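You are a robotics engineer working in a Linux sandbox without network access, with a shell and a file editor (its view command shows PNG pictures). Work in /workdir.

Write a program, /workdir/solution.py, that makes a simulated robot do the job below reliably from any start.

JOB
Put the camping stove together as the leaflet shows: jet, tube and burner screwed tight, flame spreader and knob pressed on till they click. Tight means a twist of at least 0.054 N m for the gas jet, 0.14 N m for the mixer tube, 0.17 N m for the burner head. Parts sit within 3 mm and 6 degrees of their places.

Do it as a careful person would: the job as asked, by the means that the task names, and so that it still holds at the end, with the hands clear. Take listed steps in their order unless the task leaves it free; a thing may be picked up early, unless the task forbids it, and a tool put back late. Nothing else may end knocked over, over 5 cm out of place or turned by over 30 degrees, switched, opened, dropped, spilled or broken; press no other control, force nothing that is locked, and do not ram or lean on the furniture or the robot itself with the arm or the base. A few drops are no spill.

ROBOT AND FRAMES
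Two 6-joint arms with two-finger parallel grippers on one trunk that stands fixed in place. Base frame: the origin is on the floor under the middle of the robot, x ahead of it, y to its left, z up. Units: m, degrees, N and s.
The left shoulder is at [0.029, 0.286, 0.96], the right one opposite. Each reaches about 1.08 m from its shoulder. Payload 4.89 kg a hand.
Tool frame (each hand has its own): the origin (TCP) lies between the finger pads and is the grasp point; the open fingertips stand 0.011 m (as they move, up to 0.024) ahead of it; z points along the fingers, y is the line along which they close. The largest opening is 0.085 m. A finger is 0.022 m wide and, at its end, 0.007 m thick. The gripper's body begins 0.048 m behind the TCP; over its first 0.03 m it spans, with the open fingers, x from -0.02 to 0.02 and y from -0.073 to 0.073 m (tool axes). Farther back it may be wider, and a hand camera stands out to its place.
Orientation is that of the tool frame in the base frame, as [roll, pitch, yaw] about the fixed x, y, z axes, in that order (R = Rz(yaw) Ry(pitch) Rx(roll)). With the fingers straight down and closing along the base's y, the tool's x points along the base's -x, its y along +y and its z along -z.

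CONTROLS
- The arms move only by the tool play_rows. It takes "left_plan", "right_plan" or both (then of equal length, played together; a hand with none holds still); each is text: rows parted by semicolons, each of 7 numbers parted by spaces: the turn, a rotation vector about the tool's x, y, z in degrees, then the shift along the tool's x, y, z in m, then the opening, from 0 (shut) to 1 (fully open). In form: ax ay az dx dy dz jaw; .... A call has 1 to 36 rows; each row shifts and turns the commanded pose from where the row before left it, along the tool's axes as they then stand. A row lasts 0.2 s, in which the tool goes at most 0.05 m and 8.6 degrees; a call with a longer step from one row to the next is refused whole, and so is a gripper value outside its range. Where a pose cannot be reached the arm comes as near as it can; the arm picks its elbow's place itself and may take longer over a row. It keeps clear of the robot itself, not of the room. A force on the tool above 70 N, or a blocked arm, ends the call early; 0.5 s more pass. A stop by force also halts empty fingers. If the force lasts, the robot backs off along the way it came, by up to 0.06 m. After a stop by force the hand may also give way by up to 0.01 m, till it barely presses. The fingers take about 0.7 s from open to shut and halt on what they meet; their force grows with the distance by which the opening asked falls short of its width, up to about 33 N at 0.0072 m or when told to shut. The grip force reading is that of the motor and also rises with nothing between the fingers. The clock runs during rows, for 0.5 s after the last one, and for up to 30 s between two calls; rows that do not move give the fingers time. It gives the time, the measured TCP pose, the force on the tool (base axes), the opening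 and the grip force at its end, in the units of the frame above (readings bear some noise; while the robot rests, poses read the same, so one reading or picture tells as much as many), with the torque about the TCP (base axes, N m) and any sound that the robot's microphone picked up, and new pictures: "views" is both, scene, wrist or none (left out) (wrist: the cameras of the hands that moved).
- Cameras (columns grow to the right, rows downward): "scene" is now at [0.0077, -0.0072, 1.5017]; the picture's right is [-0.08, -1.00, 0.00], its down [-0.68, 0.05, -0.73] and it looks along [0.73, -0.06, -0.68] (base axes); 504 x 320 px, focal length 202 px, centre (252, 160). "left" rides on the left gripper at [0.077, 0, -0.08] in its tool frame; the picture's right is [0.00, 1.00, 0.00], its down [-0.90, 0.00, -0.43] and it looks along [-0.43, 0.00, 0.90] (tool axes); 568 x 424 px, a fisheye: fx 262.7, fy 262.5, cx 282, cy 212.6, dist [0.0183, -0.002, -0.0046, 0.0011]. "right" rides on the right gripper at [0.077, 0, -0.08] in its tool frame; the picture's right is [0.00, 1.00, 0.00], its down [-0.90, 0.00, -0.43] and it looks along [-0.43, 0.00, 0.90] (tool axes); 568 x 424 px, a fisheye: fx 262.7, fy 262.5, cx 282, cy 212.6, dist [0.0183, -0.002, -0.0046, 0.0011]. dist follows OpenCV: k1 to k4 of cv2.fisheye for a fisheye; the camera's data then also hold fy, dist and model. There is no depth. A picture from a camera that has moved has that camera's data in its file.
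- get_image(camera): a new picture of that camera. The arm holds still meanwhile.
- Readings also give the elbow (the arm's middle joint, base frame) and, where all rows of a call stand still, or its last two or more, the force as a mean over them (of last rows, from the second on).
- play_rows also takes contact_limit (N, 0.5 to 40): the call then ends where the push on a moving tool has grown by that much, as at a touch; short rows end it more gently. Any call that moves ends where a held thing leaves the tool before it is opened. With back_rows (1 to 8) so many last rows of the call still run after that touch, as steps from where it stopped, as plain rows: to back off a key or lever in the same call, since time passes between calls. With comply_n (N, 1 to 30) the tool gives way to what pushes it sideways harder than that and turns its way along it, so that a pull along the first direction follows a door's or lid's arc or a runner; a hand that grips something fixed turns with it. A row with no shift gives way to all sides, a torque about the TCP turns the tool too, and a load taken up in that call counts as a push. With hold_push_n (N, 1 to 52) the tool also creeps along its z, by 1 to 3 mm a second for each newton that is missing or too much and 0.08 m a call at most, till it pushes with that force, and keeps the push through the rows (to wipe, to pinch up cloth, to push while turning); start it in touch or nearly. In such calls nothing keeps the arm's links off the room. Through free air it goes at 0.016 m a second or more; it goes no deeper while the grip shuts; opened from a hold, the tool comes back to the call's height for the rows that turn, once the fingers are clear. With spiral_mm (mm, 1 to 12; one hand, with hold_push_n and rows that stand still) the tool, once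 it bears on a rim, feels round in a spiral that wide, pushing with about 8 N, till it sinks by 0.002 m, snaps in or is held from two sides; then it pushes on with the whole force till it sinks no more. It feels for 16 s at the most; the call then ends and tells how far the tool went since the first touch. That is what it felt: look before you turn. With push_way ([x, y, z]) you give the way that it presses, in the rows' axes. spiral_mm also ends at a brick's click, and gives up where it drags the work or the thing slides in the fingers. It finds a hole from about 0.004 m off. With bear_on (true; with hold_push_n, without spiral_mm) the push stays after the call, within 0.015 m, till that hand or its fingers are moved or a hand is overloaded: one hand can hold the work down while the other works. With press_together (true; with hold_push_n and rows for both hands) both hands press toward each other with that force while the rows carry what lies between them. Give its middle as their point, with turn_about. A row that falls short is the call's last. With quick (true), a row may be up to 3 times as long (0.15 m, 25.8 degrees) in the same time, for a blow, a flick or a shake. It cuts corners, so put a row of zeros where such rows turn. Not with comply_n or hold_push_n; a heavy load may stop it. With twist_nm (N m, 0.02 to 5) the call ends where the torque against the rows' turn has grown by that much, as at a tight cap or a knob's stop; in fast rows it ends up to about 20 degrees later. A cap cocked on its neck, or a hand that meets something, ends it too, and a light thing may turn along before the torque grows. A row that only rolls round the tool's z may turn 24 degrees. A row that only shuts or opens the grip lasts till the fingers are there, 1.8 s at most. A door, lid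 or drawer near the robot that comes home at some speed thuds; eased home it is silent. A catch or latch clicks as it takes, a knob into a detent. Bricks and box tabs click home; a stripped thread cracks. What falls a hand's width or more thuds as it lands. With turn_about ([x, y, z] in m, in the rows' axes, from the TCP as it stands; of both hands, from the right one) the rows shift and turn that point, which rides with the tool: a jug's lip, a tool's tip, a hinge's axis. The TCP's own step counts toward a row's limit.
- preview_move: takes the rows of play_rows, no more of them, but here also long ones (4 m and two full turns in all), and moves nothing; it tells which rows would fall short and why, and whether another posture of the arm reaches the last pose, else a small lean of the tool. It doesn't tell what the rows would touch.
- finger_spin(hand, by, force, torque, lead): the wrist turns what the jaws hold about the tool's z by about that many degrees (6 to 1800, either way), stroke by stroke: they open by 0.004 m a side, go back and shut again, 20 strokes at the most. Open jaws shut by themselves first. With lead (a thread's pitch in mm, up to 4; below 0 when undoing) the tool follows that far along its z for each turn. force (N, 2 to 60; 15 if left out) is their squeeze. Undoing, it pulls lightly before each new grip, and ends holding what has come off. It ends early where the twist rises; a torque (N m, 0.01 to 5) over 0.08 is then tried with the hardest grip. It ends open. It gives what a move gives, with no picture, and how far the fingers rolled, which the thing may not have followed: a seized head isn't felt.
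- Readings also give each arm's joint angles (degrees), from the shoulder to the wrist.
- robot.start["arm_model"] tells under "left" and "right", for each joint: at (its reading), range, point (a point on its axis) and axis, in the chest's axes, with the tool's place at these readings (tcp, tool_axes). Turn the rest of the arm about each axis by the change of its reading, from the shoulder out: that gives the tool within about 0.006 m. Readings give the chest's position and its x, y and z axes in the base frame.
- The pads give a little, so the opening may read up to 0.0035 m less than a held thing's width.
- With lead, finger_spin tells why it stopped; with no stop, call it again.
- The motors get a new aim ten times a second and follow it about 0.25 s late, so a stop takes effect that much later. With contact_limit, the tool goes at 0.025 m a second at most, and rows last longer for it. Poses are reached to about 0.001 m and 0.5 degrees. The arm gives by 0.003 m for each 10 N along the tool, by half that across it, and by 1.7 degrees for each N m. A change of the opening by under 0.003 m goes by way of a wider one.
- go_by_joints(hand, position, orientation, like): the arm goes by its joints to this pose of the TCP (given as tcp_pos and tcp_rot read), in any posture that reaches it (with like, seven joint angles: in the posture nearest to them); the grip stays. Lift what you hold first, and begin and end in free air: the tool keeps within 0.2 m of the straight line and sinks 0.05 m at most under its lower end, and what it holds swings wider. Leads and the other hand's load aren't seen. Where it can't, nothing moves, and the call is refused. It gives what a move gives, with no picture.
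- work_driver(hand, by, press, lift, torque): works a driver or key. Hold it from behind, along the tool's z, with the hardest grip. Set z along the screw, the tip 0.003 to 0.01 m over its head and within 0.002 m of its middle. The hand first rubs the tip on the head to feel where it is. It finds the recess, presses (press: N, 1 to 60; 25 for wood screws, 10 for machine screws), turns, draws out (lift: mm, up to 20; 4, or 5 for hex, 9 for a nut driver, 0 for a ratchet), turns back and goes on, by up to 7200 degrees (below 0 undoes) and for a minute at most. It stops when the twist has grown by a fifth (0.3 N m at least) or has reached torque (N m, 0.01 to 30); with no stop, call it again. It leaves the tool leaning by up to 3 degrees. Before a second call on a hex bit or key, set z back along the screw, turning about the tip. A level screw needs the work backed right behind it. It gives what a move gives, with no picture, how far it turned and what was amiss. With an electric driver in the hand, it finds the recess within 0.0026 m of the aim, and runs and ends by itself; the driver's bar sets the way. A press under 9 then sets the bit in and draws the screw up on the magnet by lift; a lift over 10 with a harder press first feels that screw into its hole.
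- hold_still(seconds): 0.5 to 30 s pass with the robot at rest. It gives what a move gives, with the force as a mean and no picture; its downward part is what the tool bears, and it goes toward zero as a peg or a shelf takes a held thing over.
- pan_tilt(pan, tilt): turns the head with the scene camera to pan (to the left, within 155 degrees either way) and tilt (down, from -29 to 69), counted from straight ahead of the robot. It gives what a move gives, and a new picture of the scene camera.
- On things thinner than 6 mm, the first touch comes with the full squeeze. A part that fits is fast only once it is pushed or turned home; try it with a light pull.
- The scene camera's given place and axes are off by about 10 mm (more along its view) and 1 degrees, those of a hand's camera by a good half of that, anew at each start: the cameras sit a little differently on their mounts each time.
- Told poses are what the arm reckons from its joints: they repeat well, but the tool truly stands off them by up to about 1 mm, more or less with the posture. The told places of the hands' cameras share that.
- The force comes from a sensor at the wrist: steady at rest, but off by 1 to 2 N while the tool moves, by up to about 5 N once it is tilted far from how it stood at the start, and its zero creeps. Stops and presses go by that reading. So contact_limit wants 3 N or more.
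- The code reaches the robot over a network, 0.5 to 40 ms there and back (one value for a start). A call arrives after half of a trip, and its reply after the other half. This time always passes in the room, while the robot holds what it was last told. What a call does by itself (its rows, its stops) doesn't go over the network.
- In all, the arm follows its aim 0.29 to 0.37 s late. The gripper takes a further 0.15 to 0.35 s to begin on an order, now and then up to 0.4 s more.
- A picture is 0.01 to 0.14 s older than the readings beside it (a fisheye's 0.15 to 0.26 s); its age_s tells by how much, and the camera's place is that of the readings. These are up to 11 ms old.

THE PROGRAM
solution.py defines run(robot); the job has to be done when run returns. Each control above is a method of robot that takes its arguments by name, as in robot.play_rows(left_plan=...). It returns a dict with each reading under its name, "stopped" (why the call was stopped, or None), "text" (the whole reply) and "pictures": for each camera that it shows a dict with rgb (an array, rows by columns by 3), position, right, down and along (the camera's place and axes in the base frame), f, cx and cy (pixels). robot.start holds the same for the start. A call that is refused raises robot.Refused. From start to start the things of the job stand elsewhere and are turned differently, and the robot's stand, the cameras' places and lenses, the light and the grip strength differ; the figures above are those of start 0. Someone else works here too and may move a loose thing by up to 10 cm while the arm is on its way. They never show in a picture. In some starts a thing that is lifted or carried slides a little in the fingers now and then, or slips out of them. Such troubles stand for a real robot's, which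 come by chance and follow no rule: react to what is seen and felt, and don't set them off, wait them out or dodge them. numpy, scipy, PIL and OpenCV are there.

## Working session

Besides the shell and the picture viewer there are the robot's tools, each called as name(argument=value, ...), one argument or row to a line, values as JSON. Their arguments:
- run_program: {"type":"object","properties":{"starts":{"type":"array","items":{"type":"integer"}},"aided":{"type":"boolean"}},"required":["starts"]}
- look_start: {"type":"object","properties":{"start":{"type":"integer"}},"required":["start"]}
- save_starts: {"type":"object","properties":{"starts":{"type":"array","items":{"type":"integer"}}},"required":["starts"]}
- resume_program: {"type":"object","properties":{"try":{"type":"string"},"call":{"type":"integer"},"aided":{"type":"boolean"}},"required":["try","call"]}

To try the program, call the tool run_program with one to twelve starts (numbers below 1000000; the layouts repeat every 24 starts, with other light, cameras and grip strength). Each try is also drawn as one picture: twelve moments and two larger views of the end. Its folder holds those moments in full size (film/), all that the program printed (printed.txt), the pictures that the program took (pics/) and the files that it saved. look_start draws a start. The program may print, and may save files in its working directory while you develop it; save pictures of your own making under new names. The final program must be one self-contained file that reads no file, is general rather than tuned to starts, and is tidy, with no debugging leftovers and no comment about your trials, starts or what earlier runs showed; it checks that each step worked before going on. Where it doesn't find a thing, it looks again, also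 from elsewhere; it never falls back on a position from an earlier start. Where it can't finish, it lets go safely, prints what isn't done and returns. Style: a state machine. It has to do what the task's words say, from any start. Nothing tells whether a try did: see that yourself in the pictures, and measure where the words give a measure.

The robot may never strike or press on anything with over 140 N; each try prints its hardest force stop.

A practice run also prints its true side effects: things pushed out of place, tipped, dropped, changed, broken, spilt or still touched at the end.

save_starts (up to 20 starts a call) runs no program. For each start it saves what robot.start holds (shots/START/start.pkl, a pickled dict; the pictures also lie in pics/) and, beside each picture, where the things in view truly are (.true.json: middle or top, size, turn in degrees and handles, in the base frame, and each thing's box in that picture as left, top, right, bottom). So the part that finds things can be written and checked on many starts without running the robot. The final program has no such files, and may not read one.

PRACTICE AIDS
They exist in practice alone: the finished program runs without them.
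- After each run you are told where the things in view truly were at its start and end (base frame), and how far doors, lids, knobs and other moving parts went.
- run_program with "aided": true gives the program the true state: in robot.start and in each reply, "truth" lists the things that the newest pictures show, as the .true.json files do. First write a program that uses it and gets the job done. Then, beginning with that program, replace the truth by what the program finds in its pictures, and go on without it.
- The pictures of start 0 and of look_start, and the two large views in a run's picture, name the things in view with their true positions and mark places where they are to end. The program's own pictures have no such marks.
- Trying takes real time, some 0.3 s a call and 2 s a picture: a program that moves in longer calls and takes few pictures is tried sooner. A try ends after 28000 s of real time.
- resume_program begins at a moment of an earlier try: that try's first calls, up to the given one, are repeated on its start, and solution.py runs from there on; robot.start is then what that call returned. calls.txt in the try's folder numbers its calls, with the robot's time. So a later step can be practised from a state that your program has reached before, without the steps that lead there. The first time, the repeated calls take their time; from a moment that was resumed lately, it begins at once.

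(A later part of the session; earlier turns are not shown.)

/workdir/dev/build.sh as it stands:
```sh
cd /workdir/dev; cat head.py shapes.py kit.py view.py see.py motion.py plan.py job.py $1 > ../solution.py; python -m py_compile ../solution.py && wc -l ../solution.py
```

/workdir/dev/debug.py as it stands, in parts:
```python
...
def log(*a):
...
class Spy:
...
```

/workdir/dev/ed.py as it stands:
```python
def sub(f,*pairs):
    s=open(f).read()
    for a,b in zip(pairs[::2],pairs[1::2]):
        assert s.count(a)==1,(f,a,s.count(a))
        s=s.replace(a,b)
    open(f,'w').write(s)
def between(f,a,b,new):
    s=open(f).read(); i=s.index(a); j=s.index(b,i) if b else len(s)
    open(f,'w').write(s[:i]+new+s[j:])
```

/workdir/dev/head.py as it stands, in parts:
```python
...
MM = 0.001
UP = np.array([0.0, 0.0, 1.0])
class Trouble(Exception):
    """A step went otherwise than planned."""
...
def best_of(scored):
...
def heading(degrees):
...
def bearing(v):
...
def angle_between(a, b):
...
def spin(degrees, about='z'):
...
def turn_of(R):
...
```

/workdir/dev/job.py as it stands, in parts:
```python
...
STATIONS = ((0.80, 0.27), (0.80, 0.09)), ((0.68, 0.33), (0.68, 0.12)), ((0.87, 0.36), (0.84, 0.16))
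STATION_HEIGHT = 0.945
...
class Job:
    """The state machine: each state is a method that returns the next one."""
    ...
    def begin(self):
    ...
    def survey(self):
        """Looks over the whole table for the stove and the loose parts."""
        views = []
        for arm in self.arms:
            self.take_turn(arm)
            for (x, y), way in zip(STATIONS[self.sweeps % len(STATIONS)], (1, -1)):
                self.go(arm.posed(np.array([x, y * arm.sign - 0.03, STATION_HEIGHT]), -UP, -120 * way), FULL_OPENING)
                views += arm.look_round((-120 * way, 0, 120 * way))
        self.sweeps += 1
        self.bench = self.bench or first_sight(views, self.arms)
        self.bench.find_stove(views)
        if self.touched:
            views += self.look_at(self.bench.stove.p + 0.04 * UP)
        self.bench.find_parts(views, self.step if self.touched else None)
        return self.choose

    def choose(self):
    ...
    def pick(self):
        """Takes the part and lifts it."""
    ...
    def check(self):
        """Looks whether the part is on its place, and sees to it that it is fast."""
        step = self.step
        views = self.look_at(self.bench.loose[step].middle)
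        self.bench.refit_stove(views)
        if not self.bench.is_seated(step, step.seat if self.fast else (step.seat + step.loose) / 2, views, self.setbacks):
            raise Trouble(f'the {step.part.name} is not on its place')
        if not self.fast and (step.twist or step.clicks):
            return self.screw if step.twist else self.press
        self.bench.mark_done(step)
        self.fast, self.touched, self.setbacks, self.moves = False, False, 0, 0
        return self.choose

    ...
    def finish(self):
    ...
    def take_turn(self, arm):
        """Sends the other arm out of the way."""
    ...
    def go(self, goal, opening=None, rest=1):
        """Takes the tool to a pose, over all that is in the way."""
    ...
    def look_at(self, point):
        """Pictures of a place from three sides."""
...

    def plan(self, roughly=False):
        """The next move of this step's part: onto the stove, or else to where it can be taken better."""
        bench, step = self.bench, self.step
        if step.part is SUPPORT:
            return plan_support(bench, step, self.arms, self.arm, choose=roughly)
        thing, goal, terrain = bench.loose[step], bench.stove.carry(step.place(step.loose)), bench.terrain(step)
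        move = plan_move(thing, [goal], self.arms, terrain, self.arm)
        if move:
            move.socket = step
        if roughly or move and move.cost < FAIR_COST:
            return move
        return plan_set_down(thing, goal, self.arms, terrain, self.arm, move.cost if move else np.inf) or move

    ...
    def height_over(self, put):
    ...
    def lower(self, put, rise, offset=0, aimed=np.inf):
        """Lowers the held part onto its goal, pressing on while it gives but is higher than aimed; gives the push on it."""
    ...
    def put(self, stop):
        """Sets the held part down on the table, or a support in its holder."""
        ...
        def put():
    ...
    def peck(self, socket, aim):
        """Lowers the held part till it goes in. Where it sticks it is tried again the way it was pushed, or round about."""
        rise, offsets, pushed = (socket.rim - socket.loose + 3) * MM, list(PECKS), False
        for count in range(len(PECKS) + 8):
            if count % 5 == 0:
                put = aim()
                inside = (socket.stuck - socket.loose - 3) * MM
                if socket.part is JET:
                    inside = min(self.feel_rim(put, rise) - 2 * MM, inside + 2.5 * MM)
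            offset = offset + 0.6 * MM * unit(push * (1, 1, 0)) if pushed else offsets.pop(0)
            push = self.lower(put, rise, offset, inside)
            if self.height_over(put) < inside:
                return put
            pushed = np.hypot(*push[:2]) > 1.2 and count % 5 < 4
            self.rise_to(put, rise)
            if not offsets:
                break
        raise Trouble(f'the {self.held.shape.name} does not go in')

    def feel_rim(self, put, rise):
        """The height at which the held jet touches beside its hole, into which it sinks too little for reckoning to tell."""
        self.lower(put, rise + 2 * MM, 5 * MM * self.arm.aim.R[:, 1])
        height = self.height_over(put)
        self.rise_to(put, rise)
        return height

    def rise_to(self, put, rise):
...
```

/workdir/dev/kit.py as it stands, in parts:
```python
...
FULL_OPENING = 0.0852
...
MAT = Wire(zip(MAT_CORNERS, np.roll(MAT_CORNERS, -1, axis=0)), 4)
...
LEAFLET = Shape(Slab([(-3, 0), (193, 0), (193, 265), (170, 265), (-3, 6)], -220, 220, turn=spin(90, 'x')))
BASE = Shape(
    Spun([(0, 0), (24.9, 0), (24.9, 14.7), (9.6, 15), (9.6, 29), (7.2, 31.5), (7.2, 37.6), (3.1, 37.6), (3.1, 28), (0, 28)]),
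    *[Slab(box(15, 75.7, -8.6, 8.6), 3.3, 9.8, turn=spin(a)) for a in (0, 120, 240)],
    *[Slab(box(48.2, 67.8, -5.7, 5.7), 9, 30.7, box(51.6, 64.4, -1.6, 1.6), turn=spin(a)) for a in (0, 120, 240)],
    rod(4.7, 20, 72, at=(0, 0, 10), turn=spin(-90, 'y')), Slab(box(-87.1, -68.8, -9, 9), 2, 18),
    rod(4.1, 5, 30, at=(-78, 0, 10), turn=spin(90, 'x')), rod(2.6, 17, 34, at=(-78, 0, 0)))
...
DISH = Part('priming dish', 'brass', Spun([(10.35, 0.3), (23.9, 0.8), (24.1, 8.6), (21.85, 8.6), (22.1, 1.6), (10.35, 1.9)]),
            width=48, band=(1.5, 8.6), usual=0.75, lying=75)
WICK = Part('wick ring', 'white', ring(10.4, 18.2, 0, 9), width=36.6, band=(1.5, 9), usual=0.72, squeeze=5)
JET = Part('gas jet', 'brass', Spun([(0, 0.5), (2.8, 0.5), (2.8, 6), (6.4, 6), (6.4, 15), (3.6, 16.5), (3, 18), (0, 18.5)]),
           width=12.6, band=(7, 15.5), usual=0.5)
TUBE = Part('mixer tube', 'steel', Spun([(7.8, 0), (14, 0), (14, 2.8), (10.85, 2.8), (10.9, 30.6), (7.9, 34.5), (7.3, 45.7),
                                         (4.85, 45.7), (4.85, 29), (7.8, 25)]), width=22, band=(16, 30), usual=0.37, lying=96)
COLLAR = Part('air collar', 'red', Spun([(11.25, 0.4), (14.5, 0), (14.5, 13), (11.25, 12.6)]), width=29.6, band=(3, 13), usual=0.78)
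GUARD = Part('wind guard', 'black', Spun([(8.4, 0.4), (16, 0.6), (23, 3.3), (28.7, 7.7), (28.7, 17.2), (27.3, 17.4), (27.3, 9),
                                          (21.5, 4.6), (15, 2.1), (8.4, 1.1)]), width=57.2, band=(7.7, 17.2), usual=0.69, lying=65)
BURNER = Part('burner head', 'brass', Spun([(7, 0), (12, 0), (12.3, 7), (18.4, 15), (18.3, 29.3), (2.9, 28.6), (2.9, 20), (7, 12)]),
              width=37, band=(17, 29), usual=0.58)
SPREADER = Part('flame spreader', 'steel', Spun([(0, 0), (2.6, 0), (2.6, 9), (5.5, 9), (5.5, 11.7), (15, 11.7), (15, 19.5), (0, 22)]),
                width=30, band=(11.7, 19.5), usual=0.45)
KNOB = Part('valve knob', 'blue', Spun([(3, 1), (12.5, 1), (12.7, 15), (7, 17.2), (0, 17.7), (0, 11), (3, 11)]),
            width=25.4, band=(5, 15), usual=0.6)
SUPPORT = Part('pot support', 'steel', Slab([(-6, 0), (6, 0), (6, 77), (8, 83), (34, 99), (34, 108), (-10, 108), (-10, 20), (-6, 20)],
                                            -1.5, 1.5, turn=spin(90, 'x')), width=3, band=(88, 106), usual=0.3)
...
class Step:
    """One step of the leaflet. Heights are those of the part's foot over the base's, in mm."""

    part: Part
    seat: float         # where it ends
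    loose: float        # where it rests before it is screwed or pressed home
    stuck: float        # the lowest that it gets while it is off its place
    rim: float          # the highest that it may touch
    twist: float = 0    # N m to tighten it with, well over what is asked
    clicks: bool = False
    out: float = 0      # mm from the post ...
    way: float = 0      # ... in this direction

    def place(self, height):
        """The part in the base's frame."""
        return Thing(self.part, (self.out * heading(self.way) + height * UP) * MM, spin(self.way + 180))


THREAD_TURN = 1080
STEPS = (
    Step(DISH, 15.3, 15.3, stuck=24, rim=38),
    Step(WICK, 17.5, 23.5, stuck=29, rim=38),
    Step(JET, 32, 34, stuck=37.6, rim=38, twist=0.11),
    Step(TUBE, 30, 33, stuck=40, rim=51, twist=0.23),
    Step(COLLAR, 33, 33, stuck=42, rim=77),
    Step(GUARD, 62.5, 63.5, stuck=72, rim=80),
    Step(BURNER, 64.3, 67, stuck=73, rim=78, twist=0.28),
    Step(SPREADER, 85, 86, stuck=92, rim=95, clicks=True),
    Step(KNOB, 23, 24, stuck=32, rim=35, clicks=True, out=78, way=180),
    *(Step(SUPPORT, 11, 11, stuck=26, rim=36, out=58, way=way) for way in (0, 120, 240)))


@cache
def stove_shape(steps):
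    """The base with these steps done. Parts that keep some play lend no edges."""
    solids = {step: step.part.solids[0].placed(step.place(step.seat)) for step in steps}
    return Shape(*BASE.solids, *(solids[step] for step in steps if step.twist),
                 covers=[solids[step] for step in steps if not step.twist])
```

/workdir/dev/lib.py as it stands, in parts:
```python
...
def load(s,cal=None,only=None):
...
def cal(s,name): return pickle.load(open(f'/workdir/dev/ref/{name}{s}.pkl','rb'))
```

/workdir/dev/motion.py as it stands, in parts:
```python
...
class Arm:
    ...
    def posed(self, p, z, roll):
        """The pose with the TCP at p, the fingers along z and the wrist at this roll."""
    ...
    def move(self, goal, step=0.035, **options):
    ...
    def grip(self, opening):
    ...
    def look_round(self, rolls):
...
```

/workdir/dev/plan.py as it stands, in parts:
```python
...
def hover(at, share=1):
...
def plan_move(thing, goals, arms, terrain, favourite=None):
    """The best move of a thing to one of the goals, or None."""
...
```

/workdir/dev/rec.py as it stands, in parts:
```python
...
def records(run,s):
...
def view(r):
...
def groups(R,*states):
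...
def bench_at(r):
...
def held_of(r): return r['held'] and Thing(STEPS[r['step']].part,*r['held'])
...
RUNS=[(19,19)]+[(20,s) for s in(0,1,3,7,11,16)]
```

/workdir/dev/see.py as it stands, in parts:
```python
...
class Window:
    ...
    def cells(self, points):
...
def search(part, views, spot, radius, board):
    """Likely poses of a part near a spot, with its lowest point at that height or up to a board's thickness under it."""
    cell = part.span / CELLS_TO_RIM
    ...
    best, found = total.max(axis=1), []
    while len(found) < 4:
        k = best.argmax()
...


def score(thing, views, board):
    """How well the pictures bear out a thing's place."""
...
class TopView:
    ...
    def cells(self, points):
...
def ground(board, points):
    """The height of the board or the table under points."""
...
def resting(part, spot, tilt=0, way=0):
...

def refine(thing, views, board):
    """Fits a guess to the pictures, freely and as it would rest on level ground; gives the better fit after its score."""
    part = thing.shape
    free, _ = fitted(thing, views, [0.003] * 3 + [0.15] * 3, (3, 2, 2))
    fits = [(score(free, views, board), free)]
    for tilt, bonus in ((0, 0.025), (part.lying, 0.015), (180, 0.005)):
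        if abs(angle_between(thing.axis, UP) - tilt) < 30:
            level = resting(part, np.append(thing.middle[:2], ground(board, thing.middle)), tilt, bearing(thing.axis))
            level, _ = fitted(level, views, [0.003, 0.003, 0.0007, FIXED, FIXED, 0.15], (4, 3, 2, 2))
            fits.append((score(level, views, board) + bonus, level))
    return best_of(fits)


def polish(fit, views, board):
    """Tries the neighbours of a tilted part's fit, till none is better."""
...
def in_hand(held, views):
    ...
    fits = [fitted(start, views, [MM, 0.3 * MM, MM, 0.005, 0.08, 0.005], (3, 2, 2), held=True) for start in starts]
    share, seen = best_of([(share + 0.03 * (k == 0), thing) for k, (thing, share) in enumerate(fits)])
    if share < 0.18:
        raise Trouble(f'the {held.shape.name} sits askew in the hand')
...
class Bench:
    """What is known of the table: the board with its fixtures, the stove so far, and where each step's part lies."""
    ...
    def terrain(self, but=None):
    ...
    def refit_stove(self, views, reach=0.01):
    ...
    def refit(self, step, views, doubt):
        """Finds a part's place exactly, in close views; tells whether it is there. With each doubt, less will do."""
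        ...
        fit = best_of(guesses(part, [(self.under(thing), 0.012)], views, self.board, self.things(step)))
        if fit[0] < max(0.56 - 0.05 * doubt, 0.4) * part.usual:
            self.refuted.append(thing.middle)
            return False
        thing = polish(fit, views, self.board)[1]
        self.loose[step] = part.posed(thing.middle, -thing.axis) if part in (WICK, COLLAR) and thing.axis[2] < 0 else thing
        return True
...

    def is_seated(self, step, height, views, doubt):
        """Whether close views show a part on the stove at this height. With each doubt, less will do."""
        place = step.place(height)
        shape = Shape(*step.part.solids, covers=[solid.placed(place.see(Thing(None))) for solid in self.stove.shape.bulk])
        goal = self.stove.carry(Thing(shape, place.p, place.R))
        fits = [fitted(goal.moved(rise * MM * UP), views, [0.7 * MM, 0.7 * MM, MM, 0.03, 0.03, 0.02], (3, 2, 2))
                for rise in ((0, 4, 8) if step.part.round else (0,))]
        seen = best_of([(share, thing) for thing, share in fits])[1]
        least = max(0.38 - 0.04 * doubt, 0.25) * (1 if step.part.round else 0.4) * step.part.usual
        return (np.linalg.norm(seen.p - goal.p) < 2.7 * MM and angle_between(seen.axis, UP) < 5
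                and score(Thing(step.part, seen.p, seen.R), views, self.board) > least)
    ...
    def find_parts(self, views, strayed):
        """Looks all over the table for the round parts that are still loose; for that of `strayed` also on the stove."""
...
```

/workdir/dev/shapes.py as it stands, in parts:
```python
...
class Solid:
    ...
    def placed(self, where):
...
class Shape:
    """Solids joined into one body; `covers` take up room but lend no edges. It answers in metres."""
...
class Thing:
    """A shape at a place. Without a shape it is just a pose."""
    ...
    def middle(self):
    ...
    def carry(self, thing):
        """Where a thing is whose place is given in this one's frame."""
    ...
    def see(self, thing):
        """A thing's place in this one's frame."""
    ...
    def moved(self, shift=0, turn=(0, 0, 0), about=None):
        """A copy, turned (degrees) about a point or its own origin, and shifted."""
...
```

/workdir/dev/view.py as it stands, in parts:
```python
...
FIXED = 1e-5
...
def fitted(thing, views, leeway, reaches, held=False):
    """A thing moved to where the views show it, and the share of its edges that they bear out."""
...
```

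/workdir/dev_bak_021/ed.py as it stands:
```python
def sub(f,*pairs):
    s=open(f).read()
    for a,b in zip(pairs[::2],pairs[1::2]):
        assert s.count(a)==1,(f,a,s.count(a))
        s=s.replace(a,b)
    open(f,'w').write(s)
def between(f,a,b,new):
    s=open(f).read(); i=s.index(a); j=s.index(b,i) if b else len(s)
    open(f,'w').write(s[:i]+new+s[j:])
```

View /tmp/a.png

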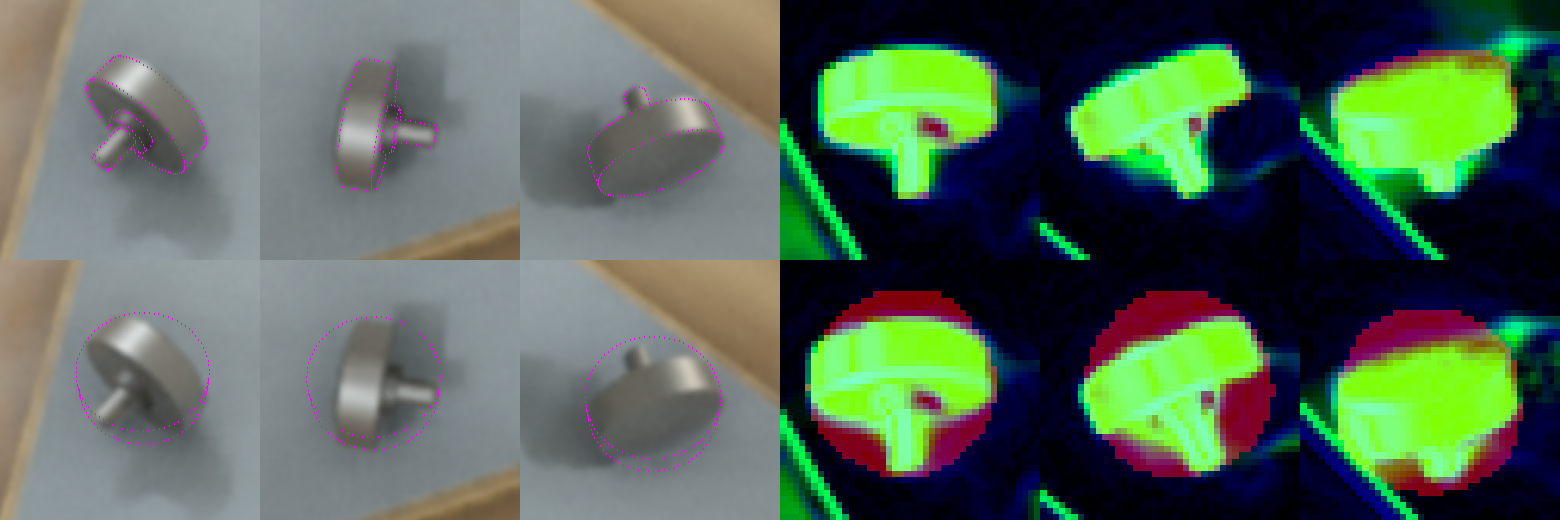

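```bash
cd /workdir/dev; export OMP_NUM_THREADS=1 OPENBLAS_NUM_THREADS=1; python - <<'E'
from ed import *
between('see.py','def refine(','def polish(','''def refine(thing, views, board):
    """Fits a guess to the pictures, freely and as it would rest on level ground; gives the better fit after its score."""
    part = thing.shape
    fits = [(0, *fitted(thing, views, [0.003] * 3 + [0.15] * 3, (3, 2, 2)))]
    for tilt, bonus in ((0, 0.025), (part.lying, 0.015), (180, 0.005)):
        if abs(angle_between(thing.axis, UP) - tilt) < 30:
            level = resting(part, np.append(thing.middle[:2], ground(board, thing.middle)), tilt, bearing(thing.axis))
            fits.append((bonus, *fitted(level, views, [0.003, 0.003, 0.0007, FIXED, FIXED, 0.15], (4, 3, 2, 2))))
    return best_of([(score(fit, views, board) + bonus + 0.4 * (share - 0.35), fit) for bonus, fit, share in fits])


''')
sub('see.py','while len(found) < 4:','while len(found) < 6:')
E
cat > s10.py <<'E'
from rec import *
# refit on all recorded inspect groups and the dataset's close views
ALL=RUNS+[(21,s) for s in (3,7,26,28,32,46)]+EXTRA
def judge(b,step,V,T,tag,shift=0):
    part=step.part; ok=b.refit(step,V,0); t=b.loose[step]; tl=float(angle_between(t.axis,UP)); tt=T['tilt'] if T else -1
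    if part in(WICK,COLLAR): tt=min(tt,180-tt)
    e=np.linalg.norm(t.middle-shift-T['centre'])*1000 if T else 99; sc=score(t,V,b.board)/part.usual; sh=fitted(t,V,[1e-5]*6,(2,))[1]
    if not ok or e>2 or abs(tl-tt)>3.5 or sh<.22 or sc<.7: print(tag,part.name,ok,'e%.1f t%.0f/%d sc%.2f sh%.2f'%(e,tl,tt,sc,sh),flush=True)
for run,s in ALL[int(sys.argv[1])::2]:
    for g in groups(records(run,s),'inspect'):
        step=STEPS[g[0]['step']]; part=step.part
        if not part.round or len(g)<3: continue
        b=bench_at(g[0]); V=[view(r) for r in g]; T=V[-1].truth.get(part.name) or V[0].truth.get(part.name)
        judge(b,step,V,T,f"{run} {s} #{g[0]['n']}")
for s in range(int(sys.argv[1]),24,2):
    V,mounts,T=load(s,'a'); B=cal(s,'a')['board']; c0=np.array(T['stove base']['centre'])+[0.001,0,0]; c0[2]=.751
    for step in STEPS[:9]:
        part=step.part; W=[v for v in V if v.tag==part.name]
        if not W: continue
        bo=Thing(MAT,*B[W[0].name]); t=W[-1].truth.get(part.name)
        if t is None or W[0].truth.get(part.name,t)['centre']!=t['centre']: continue
        b=Bench(bo,Thing(LEAFLET,bo.p+[.4,0,0])); b.stove=Thing(BASE,bo.p+[.005,0,0]); c=np.array(t['centre'])+bo.p-c0
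        b.loose[step]=part.posed(c+[.002,-.002,0],spin(t['tilt'],'y')@UP); judge(b,step,W,t,f'data {s}',bo.p-c0)
E
echo "EXTRA=[]" >> rec.py
time (python s10.py 0 > /tmp/o0 2>&1 & python s10.py 1 > /tmp/o1 2>&1; wait); cat /tmp/o0 /tmp/o1
```

```text
20 7 #44 priming dish False e90.3 t0/0 sc-0.00 sh0.02
20 7 #232 mixer tube False e134.0 t46/0 sc0.03 sh0.11
20 7 #586 burner head False e93.4 t45/6 sc0.28 sh0.11
data 16 wick ring True e0.3 t0/0 sc0.69 sh0.48
21 3 #105 gas jet False e63.1 t0/90 sc-0.00 sh0.01
21 3 #145 gas jet True e0.9 t86/90 sc1.02 sh0.32
21 3 #225 gas jet False e1.4 t7/0 sc0.45 sh0.22
21 3 #519 gas jet True e0.4 t4/0 sc0.66 sh0.28
21 3 #853 burner head False e1.4 t70/67 sc0.77 sh0.19
21 26 #100 gas jet False e56.9 t0/90 sc0.00 sh0.01
data 5 flame spreader True e1.1 t90/90 sc0.65 sh0.24
real	3m5.795s
user	5m48.824s
sys	0m5.274s
```

```bash
cd /workdir/dev; export OMP_NUM_THREADS=1 OPENBLAS_NUM_THREADS=1; cat > s4.py <<'E'
from rec import *
ALL=RUNS+[(21,s) for s in (3,7,26,28,32,46)]+EXTRA
def seat_fit(b,step,h,V,low=0):
    place=step.place(h)
    shape=Shape(*step.part.solids,covers=[so.placed(place.see(Thing(None))) for so in b.stove.shape.bulk])
    t=b.stove.carry(Thing(shape,place.p,place.R)); out=[]
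    for rise in (-4,0,4,8):
        f,sh=fitted(t.moved(rise*MM*UP),V,[.0007,.0007,.001,.03,.03,.02],(3,2,2))
        out.append((sh,score(Thing(step.part,f.p,f.R),V,b.board)/step.part.usual,(f.p-t.p)[2]*1000,angle_between(f.axis,UP)))
    return np.array(out)
rows=[]
for run,s in ALL[int(sys.argv[1])::2]:
    G=groups(records(run,s),'check'); prev=None
    for g in G:
        b=bench_at(g[0]); V=[view(r) for r in g]; step=STEPS[g[0]['step']]; k=g[0]['step']
        try: b.refit_stove(V)
        except Trouble: continue
        T=[t for t in V[-1].r['truth'] if t['name']==step.part.name]; goal=b.stove.carry(step.place(step.seat))
        T=min(T,key=lambda t:np.linalg.norm(t['centre']-goal.middle),default=None)
        good=bool(T) and T['tilt']<5 and (np.linalg.norm(T['centre']-goal.middle)<.005 or k>8 and abs(T['centre'][2]-.816)<.002)
        h=(step.seat+step.loose)/2
        rows.append((run,s,g[0]['n'],k,'good' if good else 'bad',seat_fit(b,step,h,V)))
        if prev and prev[0]==k-1: pb=prev[1]; pb.stove=pb.stove.carry(Thing(b.stove.shape)); rows.append((run,s,g[0]['n'],k,'absent',seat_fit(pb,step,h,prev[2])))
        prev=k,b,V
pickle.dump(rows,open(f'/tmp/r{sys.argv[1]}.pkl','wb'))
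E
cat > s4p.py <<'E'
from lib import *
R=pickle.load(open('/tmp/r0.pkl','rb'))+pickle.load(open('/tmp/r1.pkl','rb'))
for k in range(12):
    G=np.array([r[5] for r in R if r[3]==k and r[4]=='good']); A=np.array([r[5] for r in R if r[3]==k and r[4]=='absent'])
    print(STEPS[k].part.name,len(G),'share %.2f..%.2f score %.2f..%.2f'%(G[:,1,0].min(),G[:,1,0].max(),G[:,1,1].min(),G[:,1,1].max()),
      '| up-share-gain max %.2f'%(G[:,2:,0].max(1)-G[:,1,0]).max(),'| low: gain min %.2f dz %.1f..%.1f'%((G[:,1,0]-G[:,0,0]).min(),G[:,0,2].min(),G[:,0,2].max()),'| absent share %.2f score %.2f'%(A[:,1,0].max(),A[:,1,1].max()))
for r in R:
    if r[4]=='bad': print(r[:4],r[5][1],r[5][2:,0])
E
time (python s4.py 0 > /tmp/o0 2>&1 & python s4.py 1 > /tmp/o1 2>&1; wait); cat /tmp/o0 /tmp/o1; python s4p.py
```

```text
real	3m10.004s
user	5m20.251s
sys	0m32.258s
Traceback (most recent call last):
  File "/workdir/dev/s4p.py", line 6, in <module>
    '| up-share-gain max %.2f'%(G[:,2:,0].max(1)-G[:,1,0]).max(),'| low: gain min %.2f dz %.1f..%.1f'%((G[:,1,0]-G[:,0,0]).min(),G[:,0,2].min(),G[:,0,2].max()),'| absent share %.2f score %.2f'%(A[:,1,0].max(),A[:,1,1].max()))
                                                                                                                                                                                                  ~^^^^^^^
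IndexError: too many indices for array: array is 1-dimensional, but 3 were indexed
```

```bash
cd /workdir/dev; sed -i "s/if r\[3\]==k and r\[4\]=='absent'\])/if r[3]==k and r[4]=='absent'] or [np.zeros((4,4))])/" s4p.py; python s4p.py
```

```text
priming dish 13 share 0.32..0.54 score 0.77..0.86 | up-share-gain max -0.08 | low: gain min 0.12 dz -4.4..-3.9 | absent share 0.00 score 0.00
wick ring 13 share 0.26..0.39 score 0.67..0.97 | up-share-gain max -0.03 | low: gain min -0.08 dz -3.0..-2.0 | absent share 0.18 score 0.22
gas jet 30 share 0.16..0.34 score 0.44..0.69 | up-share-gain max 0.03 | low: gain min -0.01 dz -4.8..-2.4 | absent share 0.16 score 0.12
mixer tube 26 share 0.26..0.44 score 0.72..0.87 | up-share-gain max 0.00 | low: gain min -0.01 dz -3.8..-1.8 | absent share 0.13 score 0.10
air collar 11 share 0.34..0.48 score 0.51..0.57 | up-share-gain max -0.02 | low: gain min 0.00 dz -4.6..-0.4 | absent share 0.25 score 0.29
wind guard 12 share 0.30..0.45 score 0.86..0.96 | up-share-gain max -0.11 | low: gain min -0.01 dz -2.1..-1.5 | absent share 0.09 score 0.09
burner head 24 share 0.21..0.37 score 0.98..1.06 | up-share-gain max -0.03 | low: gain min -0.05 dz -4.4..-2.0 | absent share 0.12 score 0.19
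flame spreader 11 share 0.38..0.55 score 1.08..1.21 | up-share-gain max -0.17 | low: gain min -0.00 dz -1.4..-0.4 | absent share 0.19 score 0.02
valve knob 11 share 0.33..0.42 score 0.89..0.97 | up-share-gain max -0.08 | low: gain min 0.03 dz -3.9..-1.3 | absent share 0.13 score 0.07
pot support 11 share 0.18..0.35 score 0.22..0.33 | up-share-gain max 0.03 | low: gain min -0.05 dz -4.1..-1.6 | absent share 0.07 score 0.05
pot support 11 share 0.18..0.45 score 0.27..0.47 | up-share-gain max 0.07 | low: gain min -0.07 dz -4.9..-1.3 | absent share 0.07 score 0.01
pot support 11 share 0.17..0.42 score 0.30..0.45 | up-share-gain max 0.01 | low: gain min -0.02 dz -5.0..-2.8 | absent share 0.10 score 0.02
(20, 1, 341, 4) [ 0.18  0.1  -0.55  0.39] [0.18 0.2 ]
(20, 7, 316, 3) [0.12 0.3  1.23 0.87] [0.12 0.13]
(20, 7, 324, 3) [0.12 0.34 0.87 0.81] [0.14 0.14]
(20, 7, 376, 3) [ 0.14  0.09 -0.2   1.04] [0.11 0.11]
(20, 7, 414, 4) [ 0.13  0.12 -0.58  0.67] [0.13 0.14]
(20, 7, 444, 5) [0.08 0.23 0.34 0.03] [0.09 0.08]
(20, 7, 480, 6) [ 0.13  0.22 -1.04  0.34] [0.13 0.12]
(21, 46, 770, 7) [0.19 0.35 0.3  0.57] [0.15 0.13]
```

```bash
cd /workdir/dev; export OMP_NUM_THREADS=1 OPENBLAS_NUM_THREADS=1; cat > s3.py <<'E'
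from rec import *
ALL=RUNS+[(21,s) for s in (3,7,26,28,32,46)]+EXTRA
for run,s in ALL[int(sys.argv[1])::2]:
    for g in groups(records(run,s),'insert'):
        V=[view(r) for r in g]; held=held_of(g[0])
        if held.shape is SUPPORT or len(V)<2: continue
        down = -UP @ V[-1].hand.R
        starts = [held.moved(way * 3 * MM) for way in (0, down, 2 * down, 3 * down, *np.outer((1, -1), (1, 0, 0)))]
        starts += [held.moved(turn=(0, turn, 0), about=held.middle) for turn in (-20, -10, 10, 20)]
        fits = [fitted(start, V, [MM, 0.3 * MM, MM, 0.005, 0.08, 0.005], (3, 2, 2), held=True) for start in starts]
        f,sh=max(fits,key=lambda x:x[1]); f0,sh0=fits[0]
        T=[t for t in V[-1].r['truth'] if t['name']==held.shape.name]; w=V[-1].hand.carry(held)
        d=(f.middle-held.middle)*1000; r=turn_of(f.R@held.R.T)[1]; d0=(f0.middle-held.middle)*1000; r0=turn_of(f0.R@held.R.T)[1]
        e=(T[0]['centre']-w.middle)@V[-1].hand.R*1000 if T else np.zeros(3)
        if np.linalg.norm(d)>1.5 or abs(r)>3 or np.linalg.norm(e)>1.5 or (T and abs(T[0]['tilt']-angle_between(w.axis,UP))>2) or sh<.25:
            print(run,s,g[0]['n'],g[0]['hand'][0],held.shape.name,'best %.2f'%sh,d,'r%.0f'%r,'| own %.2f'%sh0,d0,'r%.0f'%r0,'| T',e,T and T[0]['tilt'],flush=True)
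E
time (python s3.py 0 > /tmp/o0 2>&1 & python s3.py 1 > /tmp/o1 2>&1; wait); cat /tmp/o0 /tmp/o1
```

```text
20 1 319 l air collar best 0.34 [-0.02  0.03 -1.08] r-2 | own 0.34 [-0.02  0.03 -1.08] r-2 | T [-1.19  0.54 -1.09] 2
20 16 210 l mixer tube best 0.27 [ 0.21 -0.03  0.17] r1 | own 0.27 [ 0.21 -0.03  0.17] r1 | T [ 1.09  0.19 -1.31] 0
21 28 148 l gas jet best 0.28 [0.15 0.48 0.21] r-11 | own 0.23 [0.02 0.   0.18] r-2 | T [ 0.67  0.12 -0.67] 1
21 46 120 l gas jet best 0.23 [ 0.04 -0.55  0.4 ] r-10 | own 0.18 [-0.22 -0.21  0.92] r1 | T [ 1.12  0.23 -0.2 ] 2
21 46 213 l gas jet best 0.30 [-1.55  0.14  2.48] r2 | own 0.28 [0.14 0.1  0.17] r2 | T [-1.54  0.23  0.59] 2
21 46 617 r flame spreader best 0.18 [-0.22  0.21  9.14] r0 | own 0.14 [-0.27 -0.26 -0.06] r-1 | T [ 2.15 -3.19 -3.52] 90
21 46 742 r flame spreader best 0.26 [ 3.59  0.04 -1.42] r-1 | own 0.10 [ 0.2  -0.17 -0.38] r-1 | T [ 2.41 -3.9  -3.79] 90
20 0 117 l gas jet best 0.30 [-0.25 -0.05  0.7 ] r-19 | own 0.27 [-0.51 -0.04  0.95] r0 | T [0.3  0.34 1.45] 0
20 0 528 r valve knob best 0.32 [ 0.31 -0.03 -0.82] r16 | own 0.31 [ 0.52 -0.01 -0.78] r-2 | T [0.64 0.93 0.34] 5
20 3 116 l gas jet best 0.31 [-0.6  -0.37 -0.33] r-10 | own 0.26 [-0.8  -0.06  0.06] r-1 | T [-0.28  0.79 -1.59] 1
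20 11 146 r gas jet best 0.24 [-0.1  -0.15  0.06] r-1 | own 0.24 [-0.1  -0.15  0.06] r-1 | T [-0.41  0.11 -0.45] 2
20 11 555 r valve knob best 0.28 [ 0.23 -0.05 -0.68] r-16 | own 0.27 [ 0.37 -0.04 -0.96] r-2 | T [ 0.14 -0.06 -0.98] 1
21 3 159 l gas jet best 0.28 [-0.72  0.09  1.3 ] r-4 | own 0.27 [-0.    0.05  0.76] r-1 | T [ 0.28  0.6  -0.5 ] 3
21 3 238 l gas jet best 0.22 [ 1.26 -0.06  5.76] r0 | own 0.15 [0.08 0.04 0.49] r1 | T [-4.41  1.07  3.72] 54
21 3 279 l gas jet best 0.20 [-0.07  0.04  0.35] r-9 | own 0.19 [-0.13 -0.05 -0.08] r-1 | T [-5.58  0.42 -2.09] 54
21 3 322 l gas jet best 0.21 [0.16 0.05 0.16] r-22 | own 0.20 [ 0.02 -0.08 -0.08] r-0 | T [-5.79  0.3  -1.74] 54
21 3 361 l gas jet best 0.21 [-0.21  0.06  0.36] r-10 | own 0.21 [-0.03 -0.11 -0.17] r-1 | T [-5.65  0.13 -1.42] 54
21 3 402 l gas jet best 0.21 [ 0.03 -0.07 -0.18] r-1 | own 0.21 [ 0.03 -0.07 -0.18] r-1 | T [-5.71  0.72 -1.96] 54
21 3 439 l gas jet best 0.22 [-0.08 -0.14 -0.28] r-1 | own 0.22 [-0.08 -0.14 -0.28] r-1 | T [-5.62  0.95 -2.27] 54
21 3 532 l gas jet best 0.32 [-0.22  0.13  0.48] r20 | own 0.29 [-0.63  0.02  0.49] r3 | T [-0.22  0.48 -1.  ] 4
21 3 868 r burner head best 0.26 [ 0.65  0.11 -1.34] r-2 | own 0.26 [ 0.65  0.11 -1.34] r-2 | T [ 0.23 -0.34 -1.84] 4
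21 3 988 r valve knob best 0.36 [-0.1   0.28  0.67] r-8 | own 0.34 [-0.22  0.19  0.34] r-2 | T [ 0.3   0.08 -0.3 ] 0
21 26 560 r valve knob best 0.30 [-0.16 -0.14  0.2 ] r-10 | own 0.28 [-0.22 -0.15 -0.48] r-4 | T [0.11 0.01 0.26] 0
real	0m19.748s
user	0m34.077s
sys	0m0.583s
```

```bash
cd /workdir/dev; export OMP_NUM_THREADS=1 OPENBLAS_NUM_THREADS=1; python - <<'E'
from ed import *
sub('kit.py','''    rim: float          # the highest that it may touch
''','''    rim: float          # the highest that it may touch
    usual: float        # the score that a good picture of it earns there
''')
between('kit.py','STEPS = (','@cache\ndef stove_shape','''STEPS = (
    Step(DISH, 15.3, 15.3, stuck=24, rim=38, usual=0.6),
    Step(WICK, 17.5, 23.5, stuck=29, rim=38, usual=0.52),
    Step(JET, 32, 34, stuck=37.6, rim=38, usual=0.26, twist=0.11),
    Step(TUBE, 30, 33, stuck=40, rim=51, usual=0.29, twist=0.23),
    Step(COLLAR, 33, 33, stuck=42, rim=77, usual=0.45),
    Step(GUARD, 62.5, 63.5, stuck=72, rim=80, usual=0.62),
    Step(BURNER, 64.3, 67, stuck=73, rim=78, usual=0.58, twist=0.28),
    Step(SPREADER, 85, 86, stuck=92, rim=95, usual=0.5, clicks=True),
    Step(KNOB, 23, 24, stuck=32, rim=35, usual=0.55, clicks=True, out=78, way=180),
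    *(Step(SUPPORT, 11, 11, stuck=26, rim=36, usual=0.07, out=58, way=way) for way in (0, 120, 240)))


''')
sub('see.py','''                for rise in ((0, 4, 8) if step.part.round else (0,))]
        seen = best_of([(share, thing) for thing, share in fits])[1]
        least = max(0.38 - 0.04 * doubt, 0.25) * (1 if step.part.round else 0.4) * step.part.usual
''','''                for rise in ((0,) if step.part in (JET, SUPPORT) else (0, 4, 8))]
        seen = best_of([(share + 0.02 * (k == 0), thing) for k, (thing, share) in enumerate(fits)])[1]
        least = max(0.64 - 0.04 * doubt, 0.45) * step.usual
''','''(share + 0.03 * (k == 0), thing) for k, (thing, share) in enumerate(fits)])
    if share < 0.18:''','''(share + 0.08 * (k == 0), thing) for k, (thing, share) in enumerate(fits)])
    if share < 0.2:''','''        if fit[0] < max(0.56 - 0.05 * doubt, 0.4) * part.usual:
            self.refuted.append(thing.middle)
            return False
        thing = polish(fit, views, self.board)[1]
''','''        value, seen = polish(fit, views, self.board) if fit[1] else fit
        if value < max(0.54 - 0.05 * doubt, 0.35) * part.usual:
            self.refuted.append(thing.middle)
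            return False
        thing = seen
''')
sub('job.py','''        if self.touched:
            views += self.look_at(self.bench.stove.p + 0.04 * UP)
        self.bench.find_parts(views, self.step if self.touched else None)
        return self.choose
''','''        close = self.look_at(self.place().middle) if self.touched else []
        self.bench.find_parts(views + close, self.step if self.touched else None)
        if close and self.is_seated(close):
            self.bench.loose[self.step] = self.place()
        return self.choose
''','''        views = self.look_at(self.bench.loose[step].middle)
        self.bench.refit_stove(views)
        if not self.bench.is_seated(step, step.seat if self.fast else (step.seat + step.loose) / 2, views, self.setbacks):
''','''        if not self.is_seated(self.look_at(self.place().middle)):
''','''    def plan(self, roughly=False):''','''    def place(self):
        """Where this step's part should be by now, once it is on the stove."""
        step = self.step
        return self.bench.stove.carry(step.place(step.seat if self.fast else (step.seat + step.loose) / 2))

    def is_seated(self, views):
        self.bench.refit_stove(views)
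        return self.bench.is_seated(self.step, self.place(), views, self.setbacks)

    def plan(self, roughly=False):''','''                inside = (socket.stuck - socket.loose - 3) * MM
                if socket.part is JET:
                    inside = min(self.feel_rim(put, rise) - 2 * MM, inside + 2.5 * MM)
''','''                inside = self.feel_rim(put, rise) - 2 * MM if socket.part is JET else (socket.stuck - socket.loose - 3) * MM
''','''        self.lower(put, rise + 2 * MM, 5 * MM * self.arm.aim.R[:, 1])
        height = self.height_over(put)
        self.rise_to(put, rise)
        return height
''','''        heights = []
        for side in (5 * MM, -5 * MM):
            self.lower(put, rise + 3 * MM, side * self.arm.aim.R[:, 1])
            heights.append(self.height_over(put))
            self.rise_to(put, max(rise, heights[-1] + 3 * MM))
        if max(heights) < 0:
            raise Trouble('the gas jet sits askew in the hand')
        return max(heights)
''')
sub('see.py','''    def is_seated(self, step, height, views, doubt):
        """Whether close views show a part on the stove at this height. With each doubt, less will do."""
        place = step.place(height)
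        shape = Shape(*step.part.solids, covers=[solid.placed(place.see(Thing(None))) for solid in self.stove.shape.bulk])
        goal = self.stove.carry(Thing(shape, place.p, place.R))
''','''    def is_seated(self, step, place, views, doubt):
        """Whether close views show a part at this place on the stove. With each doubt, less will do."""
        shape = Shape(*step.part.solids, covers=[solid.placed(place.see(self.stove)) for solid in self.stove.shape.bulk])
        goal = Thing(shape, place.p, place.R)
''')
E
cat > e9.py <<'E'


def run(robot):
    """drops the supports here and there, then looks"""
    j=Job(Spy(robot)); j.begin(); j.survey(); b=j.bench
    rng=np.random.default_rng(int(abs(robot.start['left_tcp_pos'][0]*1e5+robot.start['right_tcp_pos'][1]*1e6)))
    Job.step=property(lambda s:s.now)
    for k,step in enumerate(STEPS[-3:]):
        j.now=step; NOW['state']='drop'
        thing=b.loose[step]
        for _ in range(20):
            spot=[b.stove.p+[*rng.uniform(-.07,.07,2),0],thing.p+rng.uniform(.05,.1)*heading(rng.uniform(0,360)),thing.p+rng.uniform(.05,.1)*heading(rng.uniform(0,360))][k]
            t=b.terrain(step); spot[2]=t.ample[t.cells(spot)]+(.02 if k==0 else .003)
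            j.move=plan_move(thing,[Thing(SUPPORT,spot,spin(rng.uniform(0,360))@spin(rng.uniform(-6,6),'x'))],j.arms,t,j.arm)
            if j.move: break
        j.take_turn(j.move.arm); j.moves=99
        try:
            j.pick(); j.go(hover(j.move.put.at)); j.arm.move(j.move.put.at); j.held=None; j.arm.grip(.05); j.arm.move(hover(j.arm.aim,1.5))
        except j.troubles as e: log('TROUBLE',e); j.held=None; j.arm.grip(.05)
        b.loose.pop(step)
    NOW['state']='after'; seen=[]
    for arm in j.arms:
        j.take_turn(arm)
        for (x, y), way in zip(STATIONS[1], (1, -1)):
            j.go(arm.posed(np.array([x, y * arm.sign - 0.03, STATION_HEIGHT]), -UP, -120 * way), FULL_OPENING)
            for roll in (-120*way,0,120*way):
                arm.look_round([roll])
                for t in NOW['last']['truth']:
                    if 'support' in t['name'] and all(np.linalg.norm(np.subtract(t['centre'],o['centre']))>.002 for o in seen): seen.append(t)
    for k,t in enumerate(seen):
        log(t); NOW['state']=f'close{k}'; c=np.array(t['centre']); j.take_turn(j.arms[int(c[1]<0)])
        try: j.look_at(c)
        except j.troubles as e: log('TROUBLE',e)
    j.finish()
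E
sh build.sh "debug.py e9.py"
```

```text
1887 ../solution.py
```

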